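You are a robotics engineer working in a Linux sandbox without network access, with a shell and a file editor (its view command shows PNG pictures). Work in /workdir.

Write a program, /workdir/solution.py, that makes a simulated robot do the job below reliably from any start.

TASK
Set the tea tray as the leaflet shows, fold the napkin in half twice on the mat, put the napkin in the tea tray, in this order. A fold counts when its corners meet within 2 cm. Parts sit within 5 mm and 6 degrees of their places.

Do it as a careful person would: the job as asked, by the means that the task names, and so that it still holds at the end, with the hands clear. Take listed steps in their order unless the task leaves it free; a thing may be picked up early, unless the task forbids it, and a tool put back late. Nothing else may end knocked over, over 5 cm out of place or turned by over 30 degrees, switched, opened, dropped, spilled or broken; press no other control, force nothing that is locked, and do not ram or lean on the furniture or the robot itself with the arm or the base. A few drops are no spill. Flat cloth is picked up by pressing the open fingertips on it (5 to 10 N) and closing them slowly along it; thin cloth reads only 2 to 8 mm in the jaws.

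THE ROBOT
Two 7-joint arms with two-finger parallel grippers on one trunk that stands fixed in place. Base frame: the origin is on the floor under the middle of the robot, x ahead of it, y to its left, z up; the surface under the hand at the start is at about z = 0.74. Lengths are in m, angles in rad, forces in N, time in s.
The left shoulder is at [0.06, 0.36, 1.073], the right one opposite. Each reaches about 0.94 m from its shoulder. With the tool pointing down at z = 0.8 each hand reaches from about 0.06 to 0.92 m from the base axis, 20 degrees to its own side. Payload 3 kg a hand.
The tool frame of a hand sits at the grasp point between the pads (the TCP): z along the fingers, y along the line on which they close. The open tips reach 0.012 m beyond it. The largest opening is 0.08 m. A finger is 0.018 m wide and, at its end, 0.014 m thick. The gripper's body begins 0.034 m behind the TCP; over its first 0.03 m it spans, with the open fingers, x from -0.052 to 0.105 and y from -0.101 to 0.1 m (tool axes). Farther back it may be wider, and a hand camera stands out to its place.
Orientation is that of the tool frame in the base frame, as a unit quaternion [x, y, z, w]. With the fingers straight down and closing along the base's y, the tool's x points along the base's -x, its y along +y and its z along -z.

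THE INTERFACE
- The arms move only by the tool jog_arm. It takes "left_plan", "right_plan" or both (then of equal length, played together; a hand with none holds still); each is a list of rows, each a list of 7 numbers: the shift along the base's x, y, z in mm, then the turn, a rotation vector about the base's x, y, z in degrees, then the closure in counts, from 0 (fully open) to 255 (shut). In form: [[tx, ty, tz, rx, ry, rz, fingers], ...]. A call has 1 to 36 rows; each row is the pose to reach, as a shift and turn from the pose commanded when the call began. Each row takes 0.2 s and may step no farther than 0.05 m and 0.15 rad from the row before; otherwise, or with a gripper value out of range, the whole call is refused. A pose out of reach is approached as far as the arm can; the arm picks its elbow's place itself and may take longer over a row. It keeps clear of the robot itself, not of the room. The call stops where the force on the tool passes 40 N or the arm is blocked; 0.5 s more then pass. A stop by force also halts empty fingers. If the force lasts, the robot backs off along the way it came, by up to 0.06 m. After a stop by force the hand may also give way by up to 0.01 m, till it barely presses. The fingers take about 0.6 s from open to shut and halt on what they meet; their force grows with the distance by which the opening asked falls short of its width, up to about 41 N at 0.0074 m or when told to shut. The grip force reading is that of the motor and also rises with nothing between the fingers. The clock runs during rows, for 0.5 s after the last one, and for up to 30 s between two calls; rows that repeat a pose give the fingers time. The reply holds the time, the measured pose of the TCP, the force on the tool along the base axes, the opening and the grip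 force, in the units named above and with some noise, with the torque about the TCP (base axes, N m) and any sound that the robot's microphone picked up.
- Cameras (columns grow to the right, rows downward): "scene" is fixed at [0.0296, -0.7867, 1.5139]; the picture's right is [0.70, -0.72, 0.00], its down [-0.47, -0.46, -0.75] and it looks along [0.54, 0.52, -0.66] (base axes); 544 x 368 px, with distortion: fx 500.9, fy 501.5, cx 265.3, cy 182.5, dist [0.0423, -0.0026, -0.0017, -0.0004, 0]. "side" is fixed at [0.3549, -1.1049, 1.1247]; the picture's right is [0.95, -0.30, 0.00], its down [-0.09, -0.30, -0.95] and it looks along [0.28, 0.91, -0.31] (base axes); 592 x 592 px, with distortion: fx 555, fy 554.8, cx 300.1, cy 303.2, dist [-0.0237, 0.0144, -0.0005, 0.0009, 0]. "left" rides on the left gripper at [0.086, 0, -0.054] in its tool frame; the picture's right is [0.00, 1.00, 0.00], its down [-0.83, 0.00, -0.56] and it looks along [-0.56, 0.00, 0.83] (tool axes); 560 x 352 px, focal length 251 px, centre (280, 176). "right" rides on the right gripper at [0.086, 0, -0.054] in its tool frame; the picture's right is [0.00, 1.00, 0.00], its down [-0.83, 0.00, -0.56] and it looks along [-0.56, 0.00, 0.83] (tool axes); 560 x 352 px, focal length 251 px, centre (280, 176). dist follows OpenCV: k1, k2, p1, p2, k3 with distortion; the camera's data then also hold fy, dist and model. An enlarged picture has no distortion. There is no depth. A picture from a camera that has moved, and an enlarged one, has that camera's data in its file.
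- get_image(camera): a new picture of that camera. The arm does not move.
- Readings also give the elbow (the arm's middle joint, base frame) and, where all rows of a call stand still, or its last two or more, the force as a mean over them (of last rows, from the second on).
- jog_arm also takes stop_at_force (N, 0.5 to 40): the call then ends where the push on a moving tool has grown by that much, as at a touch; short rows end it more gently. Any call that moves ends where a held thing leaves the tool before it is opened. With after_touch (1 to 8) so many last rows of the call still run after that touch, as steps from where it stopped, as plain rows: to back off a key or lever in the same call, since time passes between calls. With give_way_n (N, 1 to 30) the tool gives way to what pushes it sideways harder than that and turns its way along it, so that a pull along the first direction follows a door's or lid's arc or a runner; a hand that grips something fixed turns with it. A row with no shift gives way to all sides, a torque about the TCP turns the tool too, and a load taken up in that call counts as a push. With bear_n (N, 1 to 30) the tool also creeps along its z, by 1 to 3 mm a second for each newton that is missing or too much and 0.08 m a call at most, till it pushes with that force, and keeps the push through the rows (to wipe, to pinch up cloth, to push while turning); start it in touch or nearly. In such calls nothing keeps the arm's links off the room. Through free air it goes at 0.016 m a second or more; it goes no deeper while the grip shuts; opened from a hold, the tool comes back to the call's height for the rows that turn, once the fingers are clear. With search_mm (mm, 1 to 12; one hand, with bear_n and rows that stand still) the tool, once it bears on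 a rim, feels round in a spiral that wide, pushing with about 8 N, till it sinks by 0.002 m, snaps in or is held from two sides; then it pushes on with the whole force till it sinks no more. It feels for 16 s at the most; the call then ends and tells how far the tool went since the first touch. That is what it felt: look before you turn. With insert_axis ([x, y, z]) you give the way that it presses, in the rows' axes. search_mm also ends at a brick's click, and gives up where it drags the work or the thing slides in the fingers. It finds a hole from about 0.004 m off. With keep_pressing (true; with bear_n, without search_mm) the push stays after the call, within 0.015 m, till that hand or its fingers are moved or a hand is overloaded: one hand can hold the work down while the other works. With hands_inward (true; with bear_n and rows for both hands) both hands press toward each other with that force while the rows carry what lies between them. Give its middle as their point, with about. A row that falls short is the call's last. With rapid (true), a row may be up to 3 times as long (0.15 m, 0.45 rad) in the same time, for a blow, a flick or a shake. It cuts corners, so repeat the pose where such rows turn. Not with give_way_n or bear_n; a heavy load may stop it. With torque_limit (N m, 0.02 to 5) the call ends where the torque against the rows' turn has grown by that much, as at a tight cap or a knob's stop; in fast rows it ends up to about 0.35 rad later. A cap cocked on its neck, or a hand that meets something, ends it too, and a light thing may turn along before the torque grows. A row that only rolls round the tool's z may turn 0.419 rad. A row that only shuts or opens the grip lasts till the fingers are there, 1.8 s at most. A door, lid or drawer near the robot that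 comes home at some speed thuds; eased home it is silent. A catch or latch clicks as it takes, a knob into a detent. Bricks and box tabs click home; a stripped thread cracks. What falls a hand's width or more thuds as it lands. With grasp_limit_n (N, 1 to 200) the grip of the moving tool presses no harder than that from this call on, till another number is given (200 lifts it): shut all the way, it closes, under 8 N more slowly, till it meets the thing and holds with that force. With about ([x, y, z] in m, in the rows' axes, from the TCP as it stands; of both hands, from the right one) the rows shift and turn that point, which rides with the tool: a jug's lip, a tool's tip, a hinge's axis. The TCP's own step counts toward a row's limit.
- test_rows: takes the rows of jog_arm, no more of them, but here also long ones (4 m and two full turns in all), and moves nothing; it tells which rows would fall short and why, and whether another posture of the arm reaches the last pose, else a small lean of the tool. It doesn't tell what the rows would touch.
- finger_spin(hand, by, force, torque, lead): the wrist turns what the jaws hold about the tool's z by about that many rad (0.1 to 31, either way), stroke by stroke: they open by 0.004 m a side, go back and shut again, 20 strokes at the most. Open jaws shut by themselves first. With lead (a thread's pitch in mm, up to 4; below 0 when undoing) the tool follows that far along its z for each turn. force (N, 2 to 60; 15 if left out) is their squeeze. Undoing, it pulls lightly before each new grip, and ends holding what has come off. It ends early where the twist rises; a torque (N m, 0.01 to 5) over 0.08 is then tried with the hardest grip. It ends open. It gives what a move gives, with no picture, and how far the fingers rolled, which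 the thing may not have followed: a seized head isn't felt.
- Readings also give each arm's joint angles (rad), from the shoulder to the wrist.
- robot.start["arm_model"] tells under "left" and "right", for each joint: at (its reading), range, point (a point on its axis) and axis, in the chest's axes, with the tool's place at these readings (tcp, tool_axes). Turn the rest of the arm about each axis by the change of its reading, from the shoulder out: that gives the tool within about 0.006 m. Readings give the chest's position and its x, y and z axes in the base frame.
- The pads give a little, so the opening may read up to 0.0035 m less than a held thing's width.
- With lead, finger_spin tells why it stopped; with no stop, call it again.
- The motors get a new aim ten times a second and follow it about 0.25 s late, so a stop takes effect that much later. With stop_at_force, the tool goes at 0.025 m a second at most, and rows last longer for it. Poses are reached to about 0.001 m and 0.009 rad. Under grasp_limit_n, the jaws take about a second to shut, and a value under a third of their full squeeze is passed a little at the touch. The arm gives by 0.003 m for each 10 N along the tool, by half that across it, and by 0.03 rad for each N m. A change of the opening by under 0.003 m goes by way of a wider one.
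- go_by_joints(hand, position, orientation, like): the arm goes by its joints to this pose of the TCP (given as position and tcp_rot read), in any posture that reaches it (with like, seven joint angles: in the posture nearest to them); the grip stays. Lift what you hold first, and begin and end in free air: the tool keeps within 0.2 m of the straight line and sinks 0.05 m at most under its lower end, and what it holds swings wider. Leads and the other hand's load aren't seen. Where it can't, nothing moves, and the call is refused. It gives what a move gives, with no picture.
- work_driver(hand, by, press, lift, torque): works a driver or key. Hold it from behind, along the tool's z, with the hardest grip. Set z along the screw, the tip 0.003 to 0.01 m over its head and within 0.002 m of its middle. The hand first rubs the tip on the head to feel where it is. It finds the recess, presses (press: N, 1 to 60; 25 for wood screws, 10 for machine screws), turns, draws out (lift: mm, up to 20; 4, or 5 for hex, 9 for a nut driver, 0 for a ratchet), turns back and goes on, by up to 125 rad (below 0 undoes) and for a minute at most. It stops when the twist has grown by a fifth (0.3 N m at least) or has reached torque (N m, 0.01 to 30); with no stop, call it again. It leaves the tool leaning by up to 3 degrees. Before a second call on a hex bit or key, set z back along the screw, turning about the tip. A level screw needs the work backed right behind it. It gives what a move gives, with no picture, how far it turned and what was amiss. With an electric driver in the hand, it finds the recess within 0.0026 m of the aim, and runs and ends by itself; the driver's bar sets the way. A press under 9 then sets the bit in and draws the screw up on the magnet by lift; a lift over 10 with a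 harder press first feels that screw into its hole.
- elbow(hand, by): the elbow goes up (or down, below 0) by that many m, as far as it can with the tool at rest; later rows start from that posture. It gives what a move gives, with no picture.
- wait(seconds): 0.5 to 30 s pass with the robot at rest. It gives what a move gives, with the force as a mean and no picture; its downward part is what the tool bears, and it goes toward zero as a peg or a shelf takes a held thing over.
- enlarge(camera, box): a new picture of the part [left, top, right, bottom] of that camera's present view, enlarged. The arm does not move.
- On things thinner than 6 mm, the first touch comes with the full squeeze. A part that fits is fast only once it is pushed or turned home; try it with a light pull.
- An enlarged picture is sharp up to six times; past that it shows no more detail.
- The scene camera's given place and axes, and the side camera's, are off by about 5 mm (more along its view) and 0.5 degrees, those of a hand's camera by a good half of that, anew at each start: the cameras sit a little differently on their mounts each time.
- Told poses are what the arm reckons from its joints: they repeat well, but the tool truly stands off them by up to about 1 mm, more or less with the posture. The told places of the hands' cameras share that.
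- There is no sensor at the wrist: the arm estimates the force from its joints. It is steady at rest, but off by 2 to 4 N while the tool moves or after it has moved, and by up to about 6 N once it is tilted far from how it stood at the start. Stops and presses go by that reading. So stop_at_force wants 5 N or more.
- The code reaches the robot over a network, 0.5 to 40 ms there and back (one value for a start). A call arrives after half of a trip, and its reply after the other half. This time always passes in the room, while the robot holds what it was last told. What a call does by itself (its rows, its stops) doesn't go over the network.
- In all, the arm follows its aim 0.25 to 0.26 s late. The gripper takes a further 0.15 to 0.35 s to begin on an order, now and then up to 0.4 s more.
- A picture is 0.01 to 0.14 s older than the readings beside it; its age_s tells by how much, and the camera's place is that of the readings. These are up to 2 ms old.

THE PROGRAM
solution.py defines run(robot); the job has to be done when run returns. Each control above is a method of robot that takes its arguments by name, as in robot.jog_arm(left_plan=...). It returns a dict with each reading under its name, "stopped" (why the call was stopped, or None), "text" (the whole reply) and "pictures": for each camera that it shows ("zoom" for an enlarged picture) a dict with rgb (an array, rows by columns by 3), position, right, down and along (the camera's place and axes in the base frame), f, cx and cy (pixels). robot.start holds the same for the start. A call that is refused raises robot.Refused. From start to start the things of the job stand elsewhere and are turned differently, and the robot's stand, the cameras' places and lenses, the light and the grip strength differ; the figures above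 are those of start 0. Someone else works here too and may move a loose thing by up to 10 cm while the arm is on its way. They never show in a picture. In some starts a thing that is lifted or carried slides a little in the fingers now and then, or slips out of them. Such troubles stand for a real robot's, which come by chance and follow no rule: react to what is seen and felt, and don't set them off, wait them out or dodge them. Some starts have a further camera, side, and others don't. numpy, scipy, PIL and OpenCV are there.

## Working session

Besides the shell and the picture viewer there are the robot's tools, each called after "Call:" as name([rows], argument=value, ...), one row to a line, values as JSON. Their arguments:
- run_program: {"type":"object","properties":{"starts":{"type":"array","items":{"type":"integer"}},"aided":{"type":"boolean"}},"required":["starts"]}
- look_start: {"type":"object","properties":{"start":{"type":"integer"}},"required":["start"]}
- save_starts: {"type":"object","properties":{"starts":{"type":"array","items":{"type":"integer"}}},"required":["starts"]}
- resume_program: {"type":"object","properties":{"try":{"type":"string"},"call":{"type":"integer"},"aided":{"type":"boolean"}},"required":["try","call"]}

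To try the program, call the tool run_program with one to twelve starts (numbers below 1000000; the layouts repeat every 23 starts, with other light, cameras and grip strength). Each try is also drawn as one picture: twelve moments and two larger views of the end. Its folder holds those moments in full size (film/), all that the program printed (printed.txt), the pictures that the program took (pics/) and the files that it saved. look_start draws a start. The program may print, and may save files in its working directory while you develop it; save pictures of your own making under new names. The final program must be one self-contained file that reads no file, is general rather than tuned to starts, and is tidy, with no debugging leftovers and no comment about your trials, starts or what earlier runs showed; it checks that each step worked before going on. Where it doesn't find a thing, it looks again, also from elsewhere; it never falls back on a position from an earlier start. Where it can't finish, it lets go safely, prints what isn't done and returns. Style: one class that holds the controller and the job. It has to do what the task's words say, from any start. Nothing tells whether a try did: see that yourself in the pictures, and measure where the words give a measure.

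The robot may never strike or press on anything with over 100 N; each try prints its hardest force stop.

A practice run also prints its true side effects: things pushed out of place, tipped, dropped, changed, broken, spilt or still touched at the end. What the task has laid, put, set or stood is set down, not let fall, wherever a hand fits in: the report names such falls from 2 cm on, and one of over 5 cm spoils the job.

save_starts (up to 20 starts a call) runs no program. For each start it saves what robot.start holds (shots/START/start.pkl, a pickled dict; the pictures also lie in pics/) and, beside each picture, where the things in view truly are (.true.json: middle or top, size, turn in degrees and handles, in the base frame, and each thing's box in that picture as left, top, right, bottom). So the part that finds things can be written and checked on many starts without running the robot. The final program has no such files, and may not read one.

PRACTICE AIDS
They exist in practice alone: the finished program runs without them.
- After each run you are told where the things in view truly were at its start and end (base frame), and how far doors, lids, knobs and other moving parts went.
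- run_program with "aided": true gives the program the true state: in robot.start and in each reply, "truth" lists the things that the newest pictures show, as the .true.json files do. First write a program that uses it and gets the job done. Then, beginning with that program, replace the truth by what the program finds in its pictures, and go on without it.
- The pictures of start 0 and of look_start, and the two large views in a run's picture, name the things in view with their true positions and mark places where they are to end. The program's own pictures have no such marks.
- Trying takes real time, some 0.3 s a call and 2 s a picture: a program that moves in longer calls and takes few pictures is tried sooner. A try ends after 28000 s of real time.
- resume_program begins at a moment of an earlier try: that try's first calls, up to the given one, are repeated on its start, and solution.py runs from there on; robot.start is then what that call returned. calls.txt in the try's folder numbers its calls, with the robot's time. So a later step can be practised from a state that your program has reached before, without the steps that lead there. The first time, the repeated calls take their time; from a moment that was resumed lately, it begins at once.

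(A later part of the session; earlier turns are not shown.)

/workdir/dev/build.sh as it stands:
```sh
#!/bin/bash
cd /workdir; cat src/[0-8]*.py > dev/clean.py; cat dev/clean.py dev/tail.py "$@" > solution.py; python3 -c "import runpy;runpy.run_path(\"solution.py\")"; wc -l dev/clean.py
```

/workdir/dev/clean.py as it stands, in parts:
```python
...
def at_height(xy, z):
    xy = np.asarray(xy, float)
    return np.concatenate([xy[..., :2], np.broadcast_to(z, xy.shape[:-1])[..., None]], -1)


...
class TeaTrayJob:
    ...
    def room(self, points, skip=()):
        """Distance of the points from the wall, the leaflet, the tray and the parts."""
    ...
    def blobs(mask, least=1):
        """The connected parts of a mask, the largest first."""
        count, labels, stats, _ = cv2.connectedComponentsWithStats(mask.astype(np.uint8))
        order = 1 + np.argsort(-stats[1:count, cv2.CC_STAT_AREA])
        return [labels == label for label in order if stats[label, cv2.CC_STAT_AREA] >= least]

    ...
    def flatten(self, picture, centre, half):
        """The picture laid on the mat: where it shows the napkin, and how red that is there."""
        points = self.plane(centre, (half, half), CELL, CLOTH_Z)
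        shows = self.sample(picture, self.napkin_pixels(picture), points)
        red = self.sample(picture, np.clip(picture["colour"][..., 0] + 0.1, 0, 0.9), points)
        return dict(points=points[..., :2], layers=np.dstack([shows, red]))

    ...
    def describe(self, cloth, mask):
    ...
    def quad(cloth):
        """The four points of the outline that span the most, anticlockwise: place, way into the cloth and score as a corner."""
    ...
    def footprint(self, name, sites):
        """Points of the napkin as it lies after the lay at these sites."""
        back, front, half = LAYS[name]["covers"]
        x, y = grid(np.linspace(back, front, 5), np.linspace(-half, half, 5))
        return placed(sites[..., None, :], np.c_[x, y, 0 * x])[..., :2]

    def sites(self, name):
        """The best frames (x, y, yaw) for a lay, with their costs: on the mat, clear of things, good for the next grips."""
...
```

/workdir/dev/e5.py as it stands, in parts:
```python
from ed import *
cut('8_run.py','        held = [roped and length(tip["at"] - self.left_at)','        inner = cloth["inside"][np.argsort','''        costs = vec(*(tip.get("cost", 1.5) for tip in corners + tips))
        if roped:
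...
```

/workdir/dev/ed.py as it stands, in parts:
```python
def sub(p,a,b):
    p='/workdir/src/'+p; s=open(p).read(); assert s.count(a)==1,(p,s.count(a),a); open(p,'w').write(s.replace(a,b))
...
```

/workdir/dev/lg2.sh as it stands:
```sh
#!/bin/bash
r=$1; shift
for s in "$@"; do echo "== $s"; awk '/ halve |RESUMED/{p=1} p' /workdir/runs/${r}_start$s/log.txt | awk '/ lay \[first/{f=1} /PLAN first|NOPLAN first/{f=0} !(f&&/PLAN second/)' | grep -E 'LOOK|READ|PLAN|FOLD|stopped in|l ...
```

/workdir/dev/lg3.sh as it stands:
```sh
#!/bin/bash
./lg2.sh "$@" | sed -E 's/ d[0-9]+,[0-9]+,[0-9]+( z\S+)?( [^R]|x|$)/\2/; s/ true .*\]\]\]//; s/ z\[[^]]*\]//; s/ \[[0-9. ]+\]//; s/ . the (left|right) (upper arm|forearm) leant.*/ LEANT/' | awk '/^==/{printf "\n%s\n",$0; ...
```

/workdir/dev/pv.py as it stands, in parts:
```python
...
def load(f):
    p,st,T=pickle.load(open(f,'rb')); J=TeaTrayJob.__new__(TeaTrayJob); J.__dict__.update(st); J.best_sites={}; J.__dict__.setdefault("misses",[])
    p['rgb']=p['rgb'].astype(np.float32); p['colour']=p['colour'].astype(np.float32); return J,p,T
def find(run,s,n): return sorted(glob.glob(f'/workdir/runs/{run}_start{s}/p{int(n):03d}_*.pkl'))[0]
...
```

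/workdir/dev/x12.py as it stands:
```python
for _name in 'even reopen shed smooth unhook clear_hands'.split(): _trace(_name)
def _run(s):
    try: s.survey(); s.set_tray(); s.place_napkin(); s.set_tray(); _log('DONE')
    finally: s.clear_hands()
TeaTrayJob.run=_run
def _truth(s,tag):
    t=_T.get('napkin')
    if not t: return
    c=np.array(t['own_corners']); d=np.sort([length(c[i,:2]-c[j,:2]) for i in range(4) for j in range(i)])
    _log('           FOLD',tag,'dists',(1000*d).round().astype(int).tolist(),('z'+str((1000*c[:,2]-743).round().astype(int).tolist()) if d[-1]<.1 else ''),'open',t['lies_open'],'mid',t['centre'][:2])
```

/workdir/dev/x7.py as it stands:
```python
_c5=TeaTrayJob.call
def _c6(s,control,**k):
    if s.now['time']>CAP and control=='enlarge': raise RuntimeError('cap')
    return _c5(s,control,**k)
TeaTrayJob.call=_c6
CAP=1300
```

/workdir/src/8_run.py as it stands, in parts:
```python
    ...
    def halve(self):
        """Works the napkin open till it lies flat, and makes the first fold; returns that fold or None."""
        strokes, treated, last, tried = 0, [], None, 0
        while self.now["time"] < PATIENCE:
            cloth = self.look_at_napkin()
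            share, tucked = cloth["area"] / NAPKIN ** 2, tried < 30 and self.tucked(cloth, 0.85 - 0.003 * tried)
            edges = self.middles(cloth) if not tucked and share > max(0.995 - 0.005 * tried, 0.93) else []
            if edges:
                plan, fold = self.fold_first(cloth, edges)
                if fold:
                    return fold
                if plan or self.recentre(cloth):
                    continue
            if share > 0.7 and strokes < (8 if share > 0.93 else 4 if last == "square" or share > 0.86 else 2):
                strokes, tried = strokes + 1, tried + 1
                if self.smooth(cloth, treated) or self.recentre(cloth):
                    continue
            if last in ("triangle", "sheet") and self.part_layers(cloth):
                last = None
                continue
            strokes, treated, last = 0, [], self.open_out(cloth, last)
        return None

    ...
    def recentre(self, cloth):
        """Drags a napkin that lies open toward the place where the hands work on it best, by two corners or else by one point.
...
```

```bash
cd /workdir/dev && python3 - <<'E'
from ed import *
sub('8_run.py','''                if plan or self.recentre(cloth):
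                    continue
''','''                strokes += 1
                if strokes < 8 and (plan or self.recentre(cloth)):
                    continue
''')
E
./build.sh; sed -n 1,30p pv.py; cat > q10.py <<'E'
from pv import *
import time
for a in sys.argv[1:]:
    run,s,n=a.split(':'); J,p,T=load(find(run,s,n)); J.best_sites={}
    mid=np.array(T['napkin']['centre'][:2]); cloth=J.flatten(p,mid,.4); shows=cloth['layers'][...,0]
    pieces=J.blobs((shows>.5)&(J.room(at_height(cloth['points'],.78),['tray'])>.004),1500); cloth=J.describe(cloth,ndimage.binary_fill_holes(pieces[0]))
    J.travel=lambda *a,**k: True; J.move=J.touch=J.rise=lambda *a,**k:None
    st=J.stroke; log=[]
    def s2(lines,twist=0.):
        r=st(lines,twist); log.append((np.round(lines,3).tolist(),r)); return r
    J.stroke=s2; J.sites('sheet'); t=time.time(); r=J.recentre(cloth)
    print(a,'mid',mid,'goal',J.footprint('sheet',J.sites('sheet')[0][0]).mean(0),r,len(log),log[-1],round(time.time()-t,1), [q['at'].round(3).tolist() for q in J.quad(cloth)])
E
python3 q10.py 109:59:92 109:59:95 109:63:60
```

```text
2033 dev/clean.py
import sys; sys.path.insert(0,'/workdir/dev')
from off import *
def load(f):
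    p,st,T=pickle.load(open(f,'rb')); J=TeaTrayJob.__new__(TeaTrayJob); J.__dict__.update(st); J.best_sites={}; J.__dict__.setdefault("misses",[])
    p['rgb']=p['rgb'].astype(np.float32); p['colour']=p['colour'].astype(np.float32); return J,p,T
def find(run,s,n): return sorted(glob.glob(f'/workdir/runs/{run}_start{s}/p{int(n):03d}_*.pkl'))[0]
def draw(J,p,cloth,t=None,half=(.25,.28),res=.0012,c=None):
    if c is None: c=(cloth['inside'].min(0)+cloth['inside'].max(0))/2
    P=J.plane(c,half,res,.745)[::-1,::-1]; im=np.ascontiguousarray(np.nan_to_num(J.sample(p,p['rgb'],P))[...,::-1].astype(np.uint8))
    Q=lambda q: tuple(np.round(((P[0,0,:2]-np.array(q[:2]))/res)[::-1]).astype(int).tolist())
    if cloth:
        m=(J.read(cloth,P[...,:2])[...,0]>.5).astype(np.uint8); cv2.drawContours(im,cv2.findContours(m,0,1)[0],-1,(160,160,0),1)
        for tip,d in cloth['tips']: cv2.line(im,Q(tip),Q(tip-.012*d),(255,0,255),1)
        for k in cloth['corners']:
            for e in k['edges']:
                cv2.line(im,Q(k['at']),Q(k['at']+.03*e),(0,255,0),1)
            cv2.putText(im,f"{k['score']:.2f}"+''.join('WR'[int(b>0)] for b in k['begins']),Q(k['at']+[.012,.02]),0,.42,(0,255,0),1)
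    if t:
        for q in t['own_corners']: cv2.circle(im,Q(q),6,(0,255,255),1)
    return im,Q
if __name__=='__main__':
    run,cols,scale=sys.argv[1],int(sys.argv[2]),float(sys.argv[3]); ims=[];lab=[]
    for a in sys.argv[4:]:
        s,ns=a.split(':')
        for n in ns.split(','):
            f=find(run,s,n); J,p,T=load(f); im=bgr(p); im[~p['clear']]=im[~p['clear']]*.6+[60,0,0]
            ims.append(cv2.resize(im,None,fx=min(560/im.shape[1],352/im.shape[0]),fy=min(560/im.shape[1],352/im.shape[0]))); lab.append(s+' '+f.split('/')[-1][1:-4])
    mont(ims,cols,'/workdir/dev/a.png',scale,lab)
109:59:92 mid [ 0.695 -0.193] goal [ 0.7017 -0.0551] True 6 ([[[0.692, -0.045], [0.726, 0.08]]], True) 0.1 [[0.865, -0.029], [0.529, -0.013], [0.523, -0.354], [0.856, -0.366]]
109:59:95 mid [ 0.714 -0.231] goal [ 0.7017 -0.0551] True 3 ([[[0.574, -0.083], [0.566, 0.047]]], True) 0.2 [[0.885, -0.067], [0.551, -0.064], [0.543, -0.394], [0.877, -0.404]]
109:63:60 mid [ 0.716 -0.139] goal [ 0.6887 -0.0851] True 3 ([[[0.719, -0.053], [0.658, -0.002]]], True) 0.1 [[0.854, -0.262], [0.743, -0.035], [0.596, 0.036], [0.762, -0.298]]
```

```bash
cd /workdir && sed -i 's/CAP=1300/CAP=1400/' dev/x7.py && dev/build.sh dev/c1.py dev/x12.py dev/x7.py && cp -r src /tmp/src_113
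```

```text
2033 dev/clean.py
```

Call:
run_program(starts=[69,70,71,73,75,78,82,85,86,88,89,90], aided=true)

```text
start 69: the program ran to its end; ended at 1405 s after 624 calls; force stops 0; side effects: none; picture: runs/113_start69/film.png
truly, at the start (base frame, m): tea tray middle [0.597, -0.429, 0.751], turned 28.0 degrees; tea caddy middle [0.768, 0.355, 0.776], turned -107.0 degrees; sugar tin middle [0.587, 0.372, 0.767], turned 173.0 degrees; milk powder tin middle [0.488, 0.379, 0.765], turned 177.0 degrees; enamel cup middle [0.672, 0.409, 0.771], turned 69.0 degrees; napkin middle [0.58, 0.03, 0.762], its own corners [[0.534, 0.124, 0.744], [0.552, 0.016, 0.744], [0.627, 0.014, 0.773], [0.614, 0.112, 0.747]], 24% lying open; mat top [0.57, 0.045, 0.743], turned -90.0 degrees; tea tray top [0.564, -0.446, 0.746], turned 28.0 degrees; tea tray leaflet middle [0.925, -0.056, 0.873], turned -87.0 degrees
truly, at the end (base frame, m): tea tray middle [0.597, -0.429, 0.751], turned 28.0 degrees; tea caddy middle [0.647, -0.29, 0.782], turned -107.0 degrees; sugar tin middle [0.677, -0.351, 0.773], turned 173.0 degrees; milk powder tin middle [0.706, -0.404, 0.771], turned -145.0 degrees; enamel cup middle [0.738, -0.463, 0.777], turned 69.0 degrees; napkin middle [0.489, -0.092, 0.744], its own corners [[0.677, -0.192, 0.75], [0.612, 0.093, 0.744], [0.323, 0.022, 0.703], [0.38, -0.28, 0.741]], 87% lying open; mat top [0.57, 0.045, 0.743], turned -90.0 degrees; tea tray top [0.564, -0.446, 0.746], turned 28.0 degrees
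RuntimeError('cap')

start 70: the program ran to its end; ended at 1448 s after 665 calls; force stops 2, the hardest at 43 N; side effects: none; picture: runs/113_start70/film.png
truly, at the start (base frame, m): tea tray middle [0.684, 0.454, 0.751], turned -78.0 degrees; tea caddy middle [0.867, -0.374, 0.776], turned -127.0 degrees; sugar tin middle [0.777, -0.448, 0.767], turned 17.0 degrees; milk powder tin middle [0.691, -0.345, 0.765], turned 46.0 degrees; enamel cup middle [0.564, -0.432, 0.771], turned 130.0 degrees; napkin middle [0.728, -0.033, 0.761], its own corners [[0.774, -0.114, 0.745], [0.736, -0.011, 0.744], [0.603, 0.085, 0.745], [0.727, -0.104, 0.744]], 29% lying open; mat top [0.73, -0.045, 0.743], turned 90.0 degrees; tea tray top [0.676, 0.492, 0.746], turned -78.0 degrees; tea tray leaflet middle [0.378, 0.017, 0.873], turned 91.0 degrees
truly, at the end (base frame, m): tea tray middle [0.685, 0.454, 0.751], turned -78.0 degrees; tea caddy middle [0.806, 0.371, 0.782], turned -135.0 degrees; sugar tin middle [0.739, 0.356, 0.773], turned 55.0 degrees; milk powder tin middle [0.676, 0.343, 0.771], turned 45.0 degrees; enamel cup middle [0.612, 0.331, 0.777], turned 130.0 degrees; napkin middle [0.683, -0.042, 0.746], its own corners [[0.524, 0.114, 0.742], [0.842, 0.104, 0.759], [0.837, -0.215, 0.744], [0.523, -0.173, 0.741]], 91% lying open; mat top [0.73, -0.045, 0.743], turned 90.0 degrees; tea tray top [0.677, 0.491, 0.746], turned -78.0 degrees; tea tray leaflet middle [0.369, 0.018, 0.873], turned 90.0 degrees
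RuntimeError('cap')

start 71: the program ran to its end; ended at 1436 s after 573 calls; force stops 3, the hardest at 41 N; side effects: none; picture: runs/113_start71/film.png
truly, at the start (base frame, m): tea tray middle [0.731, 0.409, 0.751], turned -26.0 degrees; tea caddy middle [0.552, -0.464, 0.776], turned 92.0 degrees; sugar tin middle [0.766, -0.436, 0.767], turned 144.0 degrees; milk powder tin middle [0.892, -0.476, 0.765], turned 69.0 degrees; enamel cup middle [0.677, -0.463, 0.771], turned -82.0 degrees; napkin middle [0.714, -0.052, 0.762], its own corners [[0.793, -0.143, 0.744], [0.757, -0.035, 0.744], [0.72, 0.043, 0.749], [0.647, -0.117, 0.744]], 28% lying open; mat top [0.73, -0.095, 0.743], turned 90.0 degrees; tea tray top [0.697, 0.425, 0.746], turned -26.0 degrees; tea tray leaflet middle [0.416, -0.03, 0.873], turned 91.0 degrees
truly, at the end (base frame, m): tea tray middle [0.731, 0.409, 0.751], turned -26.0 degrees; tea caddy middle [0.871, 0.451, 0.782], turned -163.0 degrees; sugar tin middle [0.842, 0.391, 0.773], turned 144.0 degrees; milk powder tin middle [0.815, 0.334, 0.771], turned 166.0 degrees; enamel cup middle [0.785, 0.273, 0.777], turned -97.0 degrees; napkin middle [0.719, 0.037, 0.751], its own corners [[0.564, 0.183, 0.756], [0.816, 0.085, 0.744], [0.853, -0.135, 0.744], [0.579, -0.04, 0.766]], 69% lying open; mat top [0.73, -0.095, 0.743], turned 90.0 degrees; tea tray top [0.697, 0.425, 0.746], turned -26.0 degrees; tea tray leaflet middle [0.416, -0.03, 0.873], turned 91.0 degrees
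RuntimeError('cap')

start 73: the program ran to its end; ended at 1416 s after 653 calls; force stops 1, the hardest at 42 N; side effects: none; picture: runs/113_start73/film.png
truly, at the start (base frame, m): tea tray middle [0.698, 0.378, 0.751], turned 105.0 degrees; tea caddy middle [0.536, -0.421, 0.776], turned 146.0 degrees; sugar tin middle [0.739, -0.474, 0.767], turned 135.0 degrees; milk powder tin middle [0.846, -0.482, 0.765], turned -22.0 degrees; enamel cup middle [0.644, -0.411, 0.771], turned -82.0 degrees; napkin middle [0.751, -0.073, 0.761], its own corners [[0.847, -0.113, 0.752], [0.792, -0.038, 0.744], [0.681, 0.076, 0.744], [0.717, -0.169, 0.744]], 31% lying open; mat top [0.73, -0.095, 0.743], turned 90.0 degrees; tea tray top [0.708, 0.341, 0.746], turned 105.0 degrees; tea tray leaflet middle [0.385, 0.062, 0.873], turned 93.0 degrees
truly, at the end (base frame, m): tea tray middle [0.698, 0.378, 0.751], turned 105.0 degrees; tea caddy middle [0.576, 0.454, 0.782], turned 146.0 degrees; sugar tin middle [0.638, 0.473, 0.773], turned 150.0 degrees; milk powder tin middle [0.7, 0.49, 0.771], turned -19.0 degrees; enamel cup middle [0.765, 0.506, 0.777], turned -52.0 degrees; napkin middle [0.722, -0.141, 0.745], its own corners [[0.914, -0.023, 0.749], [0.598, 0.047, 0.753], [0.528, -0.272, 0.741], [0.848, -0.326, 0.75]], 95% lying open; mat top [0.73, -0.095, 0.743], turned 90.0 degrees; tea tray top [0.708, 0.341, 0.746], turned 105.0 degrees; tea tray leaflet middle [0.382, 0.063, 0.873], turned 93.0 degrees
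RuntimeError('cap')

start 75: the program ran to its end; ended at 1445 s after 647 calls; force stops 1, the hardest at 40 N; side effects: none; picture: runs/113_start75/film.png
truly, at the start (base frame, m): tea tray middle [0.549, -0.343, 0.751], turned 167.0 degrees; tea caddy middle [0.825, 0.315, 0.776], turned -155.0 degrees; sugar tin middle [0.588, 0.524, 0.767], turned 85.0 degrees; milk powder tin middle [0.702, 0.391, 0.765], turned -50.0 degrees; enamel cup middle [0.485, 0.487, 0.771], turned 0.0 degrees; napkin middle [0.524, 0.078, 0.761], its own corners [[0.434, 0.126, 0.744], [0.495, 0.048, 0.743], [0.635, -0.031, 0.744], [0.529, 0.152, 0.744]], 30% lying open; mat top [0.52, 0.095, 0.743], turned -90.0 degrees; tea tray top [0.586, -0.351, 0.746], turned 167.0 degrees
truly, at the end (base frame, m): tea tray middle [0.548, -0.343, 0.751], turned 168.0 degrees; tea caddy middle [0.424, -0.417, 0.782], turned -155.0 degrees; sugar tin middle [0.438, -0.353, 0.773], turned 85.0 degrees; milk powder tin middle [0.451, -0.291, 0.771], turned -50.0 degrees; enamel cup middle [0.465, -0.226, 0.777], turned -2.0 degrees; napkin middle [0.527, 0.111, 0.753], its own corners [[0.503, 0.043, 0.744], [0.427, -0.045, 0.744], [0.542, 0.085, 0.75], [0.588, 0.225, 0.744]], 46% lying open; mat top [0.52, 0.095, 0.743], turned -90.0 degrees; tea tray top [0.585, -0.351, 0.746], turned 168.0 degrees
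RuntimeError('cap')

start 78: the program ran to its end; ended at 1182 s after 536 calls; force stops 2, the hardest at 40 N; side effects: none; picture: runs/113_start78/film.png
truly, at the start (base frame, m): tea tray middle [0.512, -0.371, 0.751], turned -162.0 degrees; tea caddy middle [0.826, 0.295, 0.776], turned -46.0 degrees; sugar tin middle [0.432, 0.463, 0.767], turned 3.0 degrees; milk powder tin middle [0.66, 0.414, 0.765], turned -51.0 degrees; enamel cup middle [0.539, 0.498, 0.771], turned 101.0 degrees; napkin middle [0.502, 0.113, 0.76], its own corners [[0.448, 0.207, 0.744], [0.479, 0.094, 0.744], [0.543, -0.033, 0.744], [0.547, 0.193, 0.744]], 31% lying open; mat top [0.52, 0.095, 0.743], turned -90.0 degrees; tea tray top [0.548, -0.36, 0.746], turned -162.0 degrees; tea tray leaflet middle [0.849, -0.033, 0.873], turned -99.0 degrees
truly, at the end (base frame, m): tea tray middle [0.512, -0.371, 0.751], turned -162.0 degrees; tea caddy middle [0.439, -0.497, 0.782], turned -46.0 degrees; sugar tin middle [0.42, -0.436, 0.773], turned 56.0 degrees; milk powder tin middle [0.4, -0.374, 0.771], turned -29.0 degrees; enamel cup middle [0.379, -0.312, 0.777], turned 130.0 degrees; napkin middle [0.555, -0.358, 0.753], its own corners [[0.56, -0.246, 0.76], [0.602, -0.26, 0.747], [0.605, -0.262, 0.755], [0.598, -0.263, 0.758]], 26% lying open; mat top [0.52, 0.095, 0.743], turned -90.0 degrees; tea tray top [0.548, -0.36, 0.746], turned -162.0 degrees

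start 82: the program ran to its end; ended at 1444 s after 622 calls; force stops 1, the hardest at 40 N; side effects: none; picture: runs/113_start82/film.png
truly, at the start (base frame, m): tea tray middle [0.761, 0.34, 0.751], turned -158.0 degrees; tea caddy middle [0.482, -0.402, 0.776], turned 44.0 degrees; sugar tin middle [0.798, -0.507, 0.767], turned 0.0 degrees; milk powder tin middle [0.89, -0.506, 0.765], turned 136.0 degrees; enamel cup middle [0.669, -0.447, 0.771], turned 129.0 degrees; napkin middle [0.8, -0.156, 0.761], its own corners [[0.921, -0.18, 0.749], [0.84, -0.112, 0.743], [0.739, -0.152, 0.797], [0.819, -0.285, 0.744]], 29% lying open; mat top [0.78, -0.145, 0.743], turned 90.0 degrees; tea tray top [0.796, 0.354, 0.746], turned -158.0 degrees; tea tray leaflet middle [0.439, 0.02, 0.873], turned 88.0 degrees
truly, at the end (base frame, m): tea tray middle [0.761, 0.34, 0.751], turned -158.0 degrees; tea caddy middle [0.7, 0.209, 0.782], turned 45.0 degrees; sugar tin middle [0.674, 0.27, 0.773], turned 120.0 degrees; milk powder tin middle [0.652, 0.327, 0.771], turned 131.0 degrees; enamel cup middle [0.627, 0.391, 0.777], turned 130.0 degrees; napkin middle [0.744, -0.176, 0.754], its own corners [[0.778, -0.175, 0.744], [0.786, -0.278, 0.746], [0.652, -0.076, 0.744], [0.693, 0.004, 0.744]], 38% lying open; mat top [0.78, -0.145, 0.743], turned 90.0 degrees; tea tray top [0.796, 0.355, 0.746], turned -158.0 degrees; tea tray leaflet middle [0.428, 0.015, 0.873], turned 85.0 degrees
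RuntimeError('cap')

start 85: the program ran to its end; ended at 1414 s after 628 calls; force stops 2, the hardest at 42 N; side effects: none; picture: runs/113_start85/film.png
truly, at the start (base frame, m): tea tray middle [0.69, 0.423, 0.751], turned -111.0 degrees; tea caddy middle [0.543, -0.36, 0.776], turned -133.0 degrees; sugar tin middle [0.873, -0.379, 0.767], turned -111.0 degrees; milk powder tin middle [0.638, -0.333, 0.765], turned -53.0 degrees; enamel cup middle [0.726, -0.443, 0.771], turned 105.0 degrees; napkin middle [0.754, -0.08, 0.76], its own corners [[0.759, -0.162, 0.748], [0.778, -0.063, 0.743], [0.75, 0.057, 0.744], [0.673, -0.167, 0.744]], 31% lying open; mat top [0.73, -0.045, 0.743], turned 90.0 degrees; tea tray top [0.704, 0.458, 0.746], turned -111.0 degrees; tea tray leaflet middle [0.384, 0.138, 0.873], turned 88.0 degrees
truly, at the end (base frame, m): tea tray middle [0.694, 0.426, 0.751], turned -112.0 degrees; tea caddy middle [0.745, 0.289, 0.782], turned -133.0 degrees; sugar tin middle [0.685, 0.315, 0.773], turned -111.0 degrees; milk powder tin middle [0.628, 0.339, 0.771], turned -55.0 degrees; enamel cup middle [0.566, 0.363, 0.777], turned 105.0 degrees; napkin middle [0.66, -0.031, 0.748], its own corners [[0.519, -0.186, 0.741], [0.835, -0.167, 0.755], [0.802, 0.111, 0.756], [0.532, 0.096, 0.741]], 78% lying open; mat top [0.73, -0.045, 0.743], turned 90.0 degrees; tea tray top [0.708, 0.461, 0.746], turned -112.0 degrees; tea tray leaflet middle [0.384, 0.139, 0.873], turned 88.0 degrees
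RuntimeError('cap')

start 86: the program ran to its end; ended at 1416 s after 651 calls; force stops 2, the hardest at 40 N; side effects: none; picture: runs/113_start86/film.png
truly, at the start (base frame, m): tea tray middle [0.704, 0.314, 0.751], turned -9.0 degrees; tea caddy middle [0.463, -0.37, 0.776], turned 135.0 degrees; sugar tin middle [0.743, -0.542, 0.767], turned -50.0 degrees; milk powder tin middle [0.592, -0.551, 0.765], turned -152.0 degrees; enamel cup middle [0.798, -0.448, 0.771], turned -68.0 degrees; napkin middle [0.73, -0.151, 0.761], its own corners [[0.795, -0.236, 0.749], [0.753, -0.134, 0.744], [0.699, -0.1, 0.801], [0.698, -0.251, 0.744]], 28% lying open; mat top [0.73, -0.145, 0.743], turned 90.0 degrees; tea tray top [0.666, 0.32, 0.746], turned -9.0 degrees; tea tray leaflet middle [0.396, -0.072, 0.873], turned 83.0 degrees
truly, at the end (base frame, m): tea tray middle [0.704, 0.314, 0.751], turned -9.0 degrees; tea caddy middle [0.827, 0.396, 0.782], turned 135.0 degrees; sugar tin middle [0.816, 0.331, 0.773], turned -51.0 degrees; milk powder tin middle [0.806, 0.266, 0.771], turned -151.0 degrees; enamel cup middle [0.796, 0.204, 0.777], turned -66.0 degrees; napkin middle [0.7, -0.04, 0.744], its own corners [[0.861, -0.198, 0.755], [0.863, 0.133, 0.744], [0.548, 0.114, 0.749], [0.55, -0.196, 0.744]], 94% lying open; mat top [0.73, -0.145, 0.743], turned 90.0 degrees; tea tray top [0.666, 0.32, 0.746], turned -9.0 degrees; tea tray leaflet middle [0.392, -0.072, 0.873], turned 84.0 degrees
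RuntimeError('cap')

start 88: the program ran to its end; ended at 1418 s after 643 calls; force stops 1, the hardest at 40 N; side effects: none; picture: runs/113_start88/film.png
truly, at the start (base frame, m): tea tray middle [0.695, 0.275, 0.751], turned -62.0 degrees; tea caddy middle [0.602, -0.6, 0.776], turned -168.0 degrees; sugar tin middle [0.632, -0.511, 0.767], turned -45.0 degrees; milk powder tin middle [0.77, -0.599, 0.765], turned -48.0 degrees; enamel cup middle [0.862, -0.587, 0.771], turned -15.0 degrees; napkin middle [0.73, -0.207, 0.76], its own corners [[0.764, -0.284, 0.745], [0.755, -0.18, 0.744], [0.682, -0.069, 0.744], [0.686, -0.287, 0.744]], 30% lying open; mat top [0.73, -0.195, 0.743], turned 90.0 degrees; tea tray top [0.678, 0.309, 0.746], turned -62.0 degrees; tea tray leaflet middle [0.373, -0.061, 0.873], turned 89.0 degrees
truly, at the end (base frame, m): tea tray middle [0.695, 0.277, 0.751], turned -63.0 degrees; tea caddy middle [0.832, 0.226, 0.782], turned -169.0 degrees; sugar tin middle [0.773, 0.197, 0.773], turned -44.0 degrees; milk powder tin middle [0.717, 0.167, 0.771], turned -11.0 degrees; enamel cup middle [0.656, 0.137, 0.777], turned 22.0 degrees; napkin middle [0.673, -0.233, 0.745], its own corners [[0.512, -0.131, 0.741], [0.59, -0.433, 0.744], [0.882, -0.323, 0.744], [0.764, -0.015, 0.744]], 93% lying open; mat top [0.73, -0.195, 0.743], turned 90.0 degrees; tea tray top [0.677, 0.311, 0.746], turned -63.0 degrees; tea tray leaflet middle [0.367, -0.061, 0.873], turned 89.0 degrees
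RuntimeError('cap')

start 89: the program ran to its end; ended at 1406 s after 623 calls; force stops 3, the hardest at 40 N; side effects: none; picture: runs/113_start89/film.png
truly, at the start (base frame, m): tea tray middle [0.715, 0.281, 0.751], turned 28.0 degrees; tea caddy middle [0.829, -0.496, 0.776], turned 180.0 degrees; sugar tin middle [0.895, -0.574, 0.767], turned -169.0 degrees; milk powder tin middle [0.754, -0.525, 0.765], turned 163.0 degrees; enamel cup middle [0.79, -0.62, 0.771], turned -112.0 degrees; napkin middle [0.724, -0.12, 0.761], its own corners [[0.758, -0.211, 0.76], [0.76, -0.106, 0.744], [0.712, 0.041, 0.744], [0.663, -0.187, 0.744]], 30% lying open; mat top [0.73, -0.195, 0.743], turned 90.0 degrees; tea tray top [0.682, 0.264, 0.746], turned 28.0 degrees; tea tray leaflet middle [0.366, -0.138, 0.873], turned 89.0 degrees
truly, at the end (base frame, m): tea tray middle [0.716, 0.281, 0.751], turned 28.0 degrees; tea caddy middle [0.764, 0.42, 0.782], turned -45.0 degrees; sugar tin middle [0.795, 0.362, 0.773], turned 116.0 degrees; milk powder tin middle [0.825, 0.304, 0.771], turned 163.0 degrees; enamel cup middle [0.855, 0.246, 0.777], turned -45.0 degrees; napkin middle [0.665, -0.098, 0.747], its own corners [[0.825, 0.039, 0.763], [0.524, 0.039, 0.741], [0.514, -0.262, 0.747], [0.775, -0.217, 0.744]], 84% lying open; mat top [0.73, -0.195, 0.743], turned 90.0 degrees; tea tray top [0.682, 0.264, 0.746], turned 28.0 degrees; tea tray leaflet middle [0.358, -0.139, 0.873], turned 89.0 degrees
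RuntimeError('cap')

start 90: the program ran to its end; ended at 1431 s after 647 calls; force stops 6, the hardest at 44 N; side effects: none; picture: runs/113_start90/film.png
truly, at the start (base frame, m): tea tray middle [0.687, 0.353, 0.751], turned 158.0 degrees; tea caddy middle [0.527, -0.487, 0.776], turned -28.0 degrees; sugar tin middle [0.714, -0.503, 0.767], turned -19.0 degrees; milk powder tin middle [0.841, -0.55, 0.765], turned 166.0 degrees; enamel cup middle [0.719, -0.422, 0.771], turned -174.0 degrees; napkin middle [0.751, -0.171, 0.761], its own corners [[0.81, -0.255, 0.744], [0.8, -0.148, 0.744], [0.73, -0.128, 0.789], [0.709, -0.276, 0.744]], 28% lying open; mat top [0.73, -0.145, 0.743], turned 90.0 degrees; tea tray top [0.722, 0.339, 0.746], turned 158.0 degrees; tea tray leaflet middle [0.421, -0.066, 0.873], turned 88.0 degrees
truly, at the end (base frame, m): tea tray middle [0.687, 0.353, 0.751], turned 158.0 degrees; tea caddy middle [0.551, 0.303, 0.782], turned -28.0 degrees; sugar tin middle [0.575, 0.362, 0.773], turned 101.0 degrees; milk powder tin middle [0.6, 0.421, 0.771], turned 166.0 degrees; enamel cup middle [0.627, 0.485, 0.777], turned -174.0 degrees; napkin middle [0.668, 0.03, 0.75], its own corners [[0.634, 0.193, 0.743], [0.744, 0.138, 0.75], [0.787, -0.137, 0.745], [0.59, -0.069, 0.744]], 47% lying open; mat top [0.73, -0.145, 0.743], turned 90.0 degrees; tea tray top [0.722, 0.339, 0.746], turned 158.0 degrees; tea tray leaflet middle [0.415, -0.066, 0.873], turned 90.0 degrees
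RuntimeError('cap')
```

```bash
cd /workdir/dev && ./lg3.sh 113 69 70 73 75 78 85 86 | cut -c1-3300
```

```text
== 69
 halve|194 .25 (.93 - - -) rope:-0.2|238 .37 (- - - -) rope:0.4|280 .29 (.72 .95 - -) sheet:0.3 -> pinch False|355 .29 (.63 .90 .66 -) rope:-0.1|413 .30 (- - - .54) rope:0.0|469 .35 (- - .92 -) triangle:0.0|518 .33 (- - .94 -) rope:-0.2|554 .37 (- - .68 .57) triangle:0.0|590 .43 (- - .82 -) S|603 .57 (- - .97 .65) sheet:0.1|638 .72 (- .93 .62 .85) S|657 .77 (- .94 - .71) unhookxxx S|679 .83 (.90 .89 .86 .94) square:0.1|722 .81 (.78 .94 .74 .68) S|741 .81 (- .95 .78 .93) S|760 .83 (- .96 - .92) unhook S|775 .86 (.61 .96 .53 .84) S|792 .97 (- .95 - -) S|814 .85 (.64 .95 - .83) square:0.5|850 .89 (.59 .94 - .95) S|869 .93 (- .97 .89 .95) unhook S|882 .93 (.69 .95 .91 .94) unhook S|897 .95 (- .95 .88 .94) S|914 .96 (.62 .96 .90 .95) S|931 1.02 (.68 .98 .96 .96) unhook S|944 1.02 (.66 .98 .95 .94) unhook S|957 .98 (.93 .95 .68 .93) S|974 1.02 (.88 .97 .94 .95) first:0.3|1030 .52 d3,18,336 [0,1;-1,0;-1,-1] w [5,2]x S S|1051 .52 d5,25,335 [-5,1;-8,0;-4,-1] w [-5,-3] second:0.1|1091 .27 [-1,-4;1,-11;-2,-7] w [15,19] est22 T[[-2,-5;1,-7;2,-1;37,17] reopen|1093 .26 [1,-3;2,-9;0,-6] w [15,22] est23 T[[-2,-3;2,-6;2,0;37,19] S|1107 .29 (.63 .94 .53 -) rope:-0.2 halve|1142 - (- - .98 .70) triangle:0.0|1173 .44 (.53 - - -) S|1189 .56 (.81 .68 .83 .83) sheet:0.8|1246 .53 (.93 - .88 .61) triangle:0.0|1276 .47 (- .96 - -) S|1293 .61 (- .90 .72 -) sheet:0.4|1349 .71 (- .90 - .54)x S|1368 .84 (- .95 - .88) unhookxxx S|1389 .90 (- .95 .57 .94) unhookx S||
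== 70
 halve|190 .30 (- .83 .69 .63) NOPLAN sheet 1 rope:0.2|234 .38 (- .91 - -) triangle:0.0|277 .47 (- - .84 -) S|292 .62 (- .68 - .82) sheet:1.3|365 .74 (.98 - - -) S|384 .86 (.98 - - .89) S|403 .93 (.98 .73 .66 .93) unhook S|417 .98 (.98 .81 .88 .93) S|434 1.02 (.98 - .91 .93) unhook S|447 1.02 (.98 - .90 .93) unhookx S|460 1.03 (.98 .92 .60 .87)xxx S|476 1.04 (.98 .91 .78 .86) first:0.9|520 .52 d5,6,333 [1,1;1,0;0,0] w [3,7] S|533 .52 d1,3,330 [-1,1;-7,-1;-7,-2] w [-5,-6] second:0.0|572 .27 [-1,3;-1,1;1,-2] w [7,9] est12 T[[43,-6;-1,-1;5,1;0,4] stow drag:1.2|606 .28 [-1,-2;-8,-18;-15,-16] w [6,12] est31 T[[10,-20;-10,-9;-9,-1;2,2]|607 .28 [-1,-1;-7,-16;-15,-15] w [8,11] est30 T[[8,-17;-12,-7;-12,1;0,4] reopen|609 .28 [-1,-1;-9,-14;-13,-13] w [8,9] est26 T[[9,-16;-10,-5;-10,3;2,6]xx halve|610 .28 (- .95 - .73) rope:-0.1|653 .29 (- - .82 -) rope:0.3|690 .37 (- .57 - -) triangle:0.0|728 .54 (- .90 .95 .95) S|744 .62 (- .82 .92 .55) sheet:0.3|819 .68 (- .51 .70 .60) square:2.6|858 .80 (- .54 .77 .58) S|876 .75 (.70 .61 .59 .61)xxxxxx S|891 .90 (- .60 .84 .56) S|911 .83 (- - .76 .60)xxx S|932 .91 (.54 .51 .94 .61) square:1.0|980 .93 (- - .83 .60)xxx S|996 .96 (.86 .62 .62 .57) unhookxxx S|1019 .97 (- .85 .98 .55)xxxx S|1034 .98 (.82 .75 .94 .58) unhookx S|1050 1.03 (.94 - .97 -) S|1067 1.03 (.94 .56 .97 .56) unhook S|1078 1.02 (.79 .60 .95 -) unhookx S|1093 1.03 (.94 .55 .74 -) S|1109 1.03 (.93 .57 .68 .95) NOPLAN square 4 sheet:1.0 Fl|1173 .65 (- - .59 -) sheet:2.5|1208 .69 (- - - -) square:3.4|1246 .75 (.60 .60 .60 -) S|1266 .83 (.58 .72 - -) S|1287 .94 (.84 .63 - .72) unhook S|1302 .94 (.81 .77 - .91) unhookx S|1320 .99 (.75 .59 - .92) S|1340 1.00 (.55 .67 .92 .89) unhook S|1358 .99 (.90 - .72 .91) unhookx S|1372 1.00 (.61 .70 .94 .87) S|1390 1.01 (.76 .67 .97 .90) square:0.4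 Fr||
== 73
 halve|219 .32 (- .96 - .71) sheet:0.7|263 .70 (.89 .67 .53 .88) square:2.6|301 .64 (.88 .56 - .81) sheet:1.5|349 .27 (- - - .65) rope:1.3|393 .30 (- - .75 -) rope:0.4|426 .32 (.75 - - -) triangle:0.0|473 .23 (.54 - .71 -) sheet:1.2|528 .45 (- - - .91) sheet:-0.0|569 .47 (- .55 .85 -) rope:0.1|603 .34 (.69 - .80 -) NOPLAN sheet 1 triangle:0.0|637 .38 (- - .94 -) S|651 .56 (- .97 .69 .65) sheet:0.5|701 .68 (- - .72 -) square:3.1|753 .77 (- - - .78) S|778 .84 (.94 - .74 .68)x S|797 .82 (.97 - .75 -) S|820 .92 (.98 - .86 .60) unhookx S|843 1.00 (.97 .90 .93 .59) unhook S|860 1.00 (.98 .94 .93 .61) S|880 1.00 (.98 .94 .92 .64) unhookxxx S|899 .99 (.96 .97 .77 -) unhookx S|914 1.01 (.97 .97 .92 .63) square:0.2|953 .90 (.98 - .76 .64) S|971 .87 (.97 - .81 .65) unhook S|984 .86 (.97 .64 .87 .58) unhookxx S|1000 .84 (.97 .58 .70 .55)xxxx S|1015 .89 (.94 - .79 .50) NOPLAN square 4 sheet:0.7|1078 .82 (.68 - .88 -) S|1098 .86 (.96 .70 .96 .61) unhookxxxx S|1119 .84 (.91 .73 .94 .72) square:0.5 Fr|1159 .92 (.95 - - .60) S|1178 .87 (.97 - .62 .59) unhookx S|1199 .92 (.93 .79 .85 -) unhook S|1213 .93 (.93 .92 .75 .65) S|1232 .97 (.97 .94 .83 .49) S|1249 .99 (.97 .95 .83 .64) unhookx S|1267 1.00 (.94 .94 .87 .66) unhookx S|1286 1.01 (.93 .96 .78 .69)xxx S|1303 1.00 (.97 .95 .81 .60) square:0.3|1342 .96 (.97 - - .64) S|1359 .93 (.97 .68 .69 .55) unhookxx S|1379 .94 (.85 .93 .62 .93) unhookx S|1393 .96 (.92 .87 .76 .64)xxx S||
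== 75
 halve|193 .31 (- - - .97) rope:-0.2|231 .35 (- .64 - -) triangle:0.0|277 .54 (- .91 .98 -) S|290 .54 (- .93 .95 .95) sheet:-0.3|330 .78 (.64 - .55 .94) S|351 .95 (.61 - .98 .95) S|368 .99 (.97 .62 .98 .97) unhook S|384 1.02 (.97 .83 .98 .95) first:0.5|437 .52 d1,15,332 [0,-2;-1,-3;-1,-1] w [0,3]x S S|456 .52 d10,12,329 [-8,-1;-10,-2;-1,0] w [-10,-4] second:0.1|497 .27 [0,-3;1,-6;0,-3] w [21,11] est11 T[[0,-6;1,1;12,-4;11,-3] stow drag:0.8|529 .28 [0,-6;0,-39;0,-33] w [-10,19] est38 T[[1,-12;4,0;12,-36;12,-31] S|543 .28 [0,-4;0,-46;1,-42] w [-4,13] est44 T[[-1,-9;1,2;12,-33;10,-28]|547 .30 none reopen|549 .28 [0,-4;-1,-30;-33,-25] w [-3,-51] est41 T[[-32,-8;-29,3;-19,-33;-20,-28] S|563 .24 (.86 - .74 .62) rope:1.6 halve|626 .50 (.69 .72 - -) sheet:1.0|666 .76 (.86 .72 .66 .88) Fr S|686 .74 (.89 .63 - .94) S|708 .84 (.96 - .81 .88) square:-0.1|764 .94 (.85 .67 .85 .69) S|784 .92 (.88 .65 .86 -) S|802 .87 (.91 .61 .85 .64)x S|816 .85 (.80 .62 .77 -)xxxx S|832 .91 (.97 .69 .80 -) square:0.9|874 .88 (.83 .79 .72 -) S|894 .85 (.77 .91 - -) S|915 .89 (.87 .90 .90 .70) S|935 .90 (.91 .91 .94 -) unhook S|952 .85 (.93 .89 .89 -) square:0.9|999 .91 (.93 - .88 .59) S|1019 .90 (.93 - .99 -) S|1038 .88 (.93 .64 .98 -) S|1056 .93 (.97 - .96 .60) S|1074 .95 (.96 .57 .96 .95) unhookxxx S|1089 .94 (.96 .66 .96 .95) unhook S|1104 .95 (.94 .54 .95 .95)xxxx S|1117 1.00 (.85 .58 .98 .95) unhookxxxx S|1129 1.00 (.94 .72 .97 .95) first:0.3|1181 .51 d5,10,332 [0,-2;-2,-3;2,-2] w [2,4]x S S|1199 .52 d8,8,328 [-7,-2;-11,-4;-1,-2] w [-7,-3] second:0.1|1252 .26 [1,-7;2,-16;3,-9] w [21,11] est14 T[[7,-9;6,-1;35,13;23,13] reopen|1255 .26 [1,-6;4,-12;-28,-6] w [19,-49] est29 T[[-21,-8;-22,0;7,15;-5,14] S|1267 .28 (.77 .91 .78 .75) rope:0.3 halve|1300 .33 (- - .59 .59) rope:0.4|1341 .33 (- .66 .54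 .70) rope:0.1|1379 .47 (- .67 .72 -) rope:0.2||
== 78
 halve|190 .30 (- - .96 -) rope:-0.3|232 - (- - .95 .97) sheet:0.2|278 .55 (.92 - - -) sheet:2.3|349 .23 (- .85 - -) rope:0.0|382 .38 (- .77 .80 -) triangle:0.0|416 .43 (- .74 .56 -) S|429 .53 (- .66 .87 .87) sheet:1.1|484 .47 (- .51 .87 -) S|497 .58 (- - .83 .67) sheet:1.5 Fr|534 .37 (- - - -) rope:1.3|575 .33 (- - .58 .84) rope:0.0|613 - (- - - -) triangle:0.0|654 - (- - - -) S|667 .43 (- .91 - -) sheet:0.4|717 .64 (.77 .65 - -) sheet:4.0|770 .61 (.62 .71 - -) sheet:2.0|806 .62 (.83 - - .77) sheet:1.3|860 .92 (.91 .87 .91 .54) Fr S|877 .97 (.89 .97 .93 .58) unhook S|893 .99 (.81 .95 .91 -) unhook S|910 .96 (.78 .94 .93 -) S|928 .97 (.83 .94 .94 -) unhook S|942 .98 (.79 .96 .95 -) S|961 1.02 (.93 .96 .84 -) unhook S|974 .98 (.88 .93 .80 .66) S|991 1.02 (.92 .97 .95 .86) first:0.2|1045 .51 d24,24,337 [3,-1;1,0;1,1] w [-2,4]x S S|1066 .51 d17,22,336 [3,1;-6,3;-7,2] w [-3,-12] second:0.1|1128 .26 [-1,-2;0,2;-1,3] w [24,10] est11 T[[37,-19;19,23;-2,1;3,2] stow drag:0.5|1158 .28 [-1,-1;-2,0;-5,2] w [3,21] est26 T[[32,-30;-2,0;-2,3;4,1] S|1175 .28 [0,2;-2,4;-1,2] w [12,11] est13 T[[34,-27;0,1;-2,4;5,3]DONE||
== 85
 halve|216 .31 (.88 - .93 -) sheet:-0.0|258 .72 (.81 .66 .70 .62) S|278 .70 (.81 - .94 -) S|299 .67 (.69 - .93 -) square:1.2|366 .70 (.85 .56 .73 -) S|386 .77 (.94 .61 - -)xxx S|405 .78 (.95 .59 - -) S|425 .76 (.96 .74 - -) S|447 .73 (.96 .74 - .73) square:2.9 Fl|510 .75 (.97 - - -) S|529 .78 (.97 .71 .56 .53) S|549 .78 (.95 .72 - .83)x S|564 .85 (.94 .77 - .94) S|583 .86 (.96 .69 .75 .85) square:1.3|621 .74 (.96 .63 - .90) S|640 .68 (.86 .68 - .94) square:1.3|681 .85 (.70 .82 - -) S|702 .84 (.77 .76 - .86) S|727 .93 (.93 .86 - .92) unhook S|739 .94 (.95 .86 - .90) unhook S|753 .88 (.92 .76 - .78) square:1.8|835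 .76 (.65 - - .83) S|853 .77 (.92 .74 - .91) S|871 .70 (.88 .94 - .96) square:0.7|908 .85 (.76 .87 .68 .72) S|926 .85 (.91 .79 .83 .72) S|945 .95 (.97 .88 .85 .92) NOPLAN first 4 recentre S|970 .95 (.96 .93 .84 .91) NOPLAN first 4 recentre S|987 .89 (.96 .80 .89 .82) square:1.3|1034 .88 (.63 .83 .92 -) S|1053 .92 (.75 .85 .89 .85) S|1075 1.01 (.96 .86 .93 .90) first:0.7|1114 .52 d4,8,337 [1,-3;2,-8;2,-5] w [4,7] S|1124 .52 d2,3,333 [0,-3;1,-4;1,-1] w [2,9] S|1138 .52 d2,8,327 [0,0;-9,-3;-8,-3] w [-4,-9] second:0.0|1181 .27 [0,3;-1,-5;-1,-8] w [13,15] est18 T[[3,4;16,1;8,-7;3,0] reopen|1184 .27 [0,2;0,-4;0,-6] w [12,16] est17 T[[6,4;19,1;11,-7;6,0] S|1199 .29 (.56 .82 .92 .63) rope:-0.2 halve|1235 .42 (- .95 - -) triangle:0.0|1274 .46 (- .85 - -) S|1289 .57 (- .70 .55 .74) sheet:1.4|1364 .68 (- - - .82) square:3.3 Fr||
== 86
 halve|220 .28 (- - .92 .57) rope:-0.3|259 .39 (- .89 - -) triangle:0.0|296 .42 (- - .78 -) S|309 .52 (- - .88 -) sheet:0.4|343 .67 (.73 - .80 .68) square:2.6|388 .64 (- .57 .92 -) sheet:1.1 Fl|475 .61 (.57 - .64 .51) sheet:2.2|512 .72 (.80 .72 .86 .53)xxx S|529 .88 (- .90 .93 .70)xxxx S|544 .94 (.79 .76 .93 -) S|567 .96 (.97 .91 .92 .70) unhook S|581 .96 (.97 .88 .93 .64) S|601 .98 (.97 .87 .93 .63) unhookxxxx S|620 .96 (.96 .95 .91 .64) unhookx S|634 .97 (.91 .96 .87 .93) first:2.1|679 .51 d7,14,334 [1,-1;0,-2;0,-1] w [-2,-2] S|693 .50 d2,14,329 [1,0;-1,-2;1,-2] w [-4,2] S|707 .51 d3,9,335 [-1,-1;0,-2;0,-1] w [-6,-1] S|720 .51 d4,5,331 [-7,0;-11,-2;-1,-1] w [-18,-5] S|733 .51 d2,6,335 [-7,-1;-9,-1;0,-1] w [-19,-5] second:0.1 -> pinch False|822 .47 d8,31,316 [-3,4;-1,-15;0,-19] w [-4,4] S|836 .48 d8,22,323 [-4,5;0,-3;0,-8] w [-5,3] second:0.6 -> pinch False LEANT|929 .45 d6,113,297 none reopen LEANT|931 .45 d6,113,297 none halve LEANT|933 .45 (.91 .76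 .75 .63) sheet:-0.2 LEANT|968 .45 (.94 - .59 .55) rope:-0.2|1000 .39 (- - - -) triangle:0.0|1044 .43 (- - - -) triangle:0.0|1089 .39 (- .60 - -) triangle:0.1|1134 .34 (- - - -) triangle:0.0|1174 .35 (- .70 - -) sheet:1.3|1232 .95 (.92 .87 .71 .94) S|1252 1.01 (.93 .86 .68 .93) unhook S|1262 1.00 (.97 .73 - .92) unhook S|1276 .96 (.95 .80 .77 .96) S|1295 .99 (.97 .81 .67 .97) unhook S|1312 .97 (.96 .56 .65 .94)xxxx S|1326 .97 (.91 - .72 .95) unhook S|1340 .93 (.95 - .91 .96) unhookx S|1355 .91 (.90 .61 .79 .96) square:2.3 Fr|1390 .93 (.91 .72 - .98) S||
```

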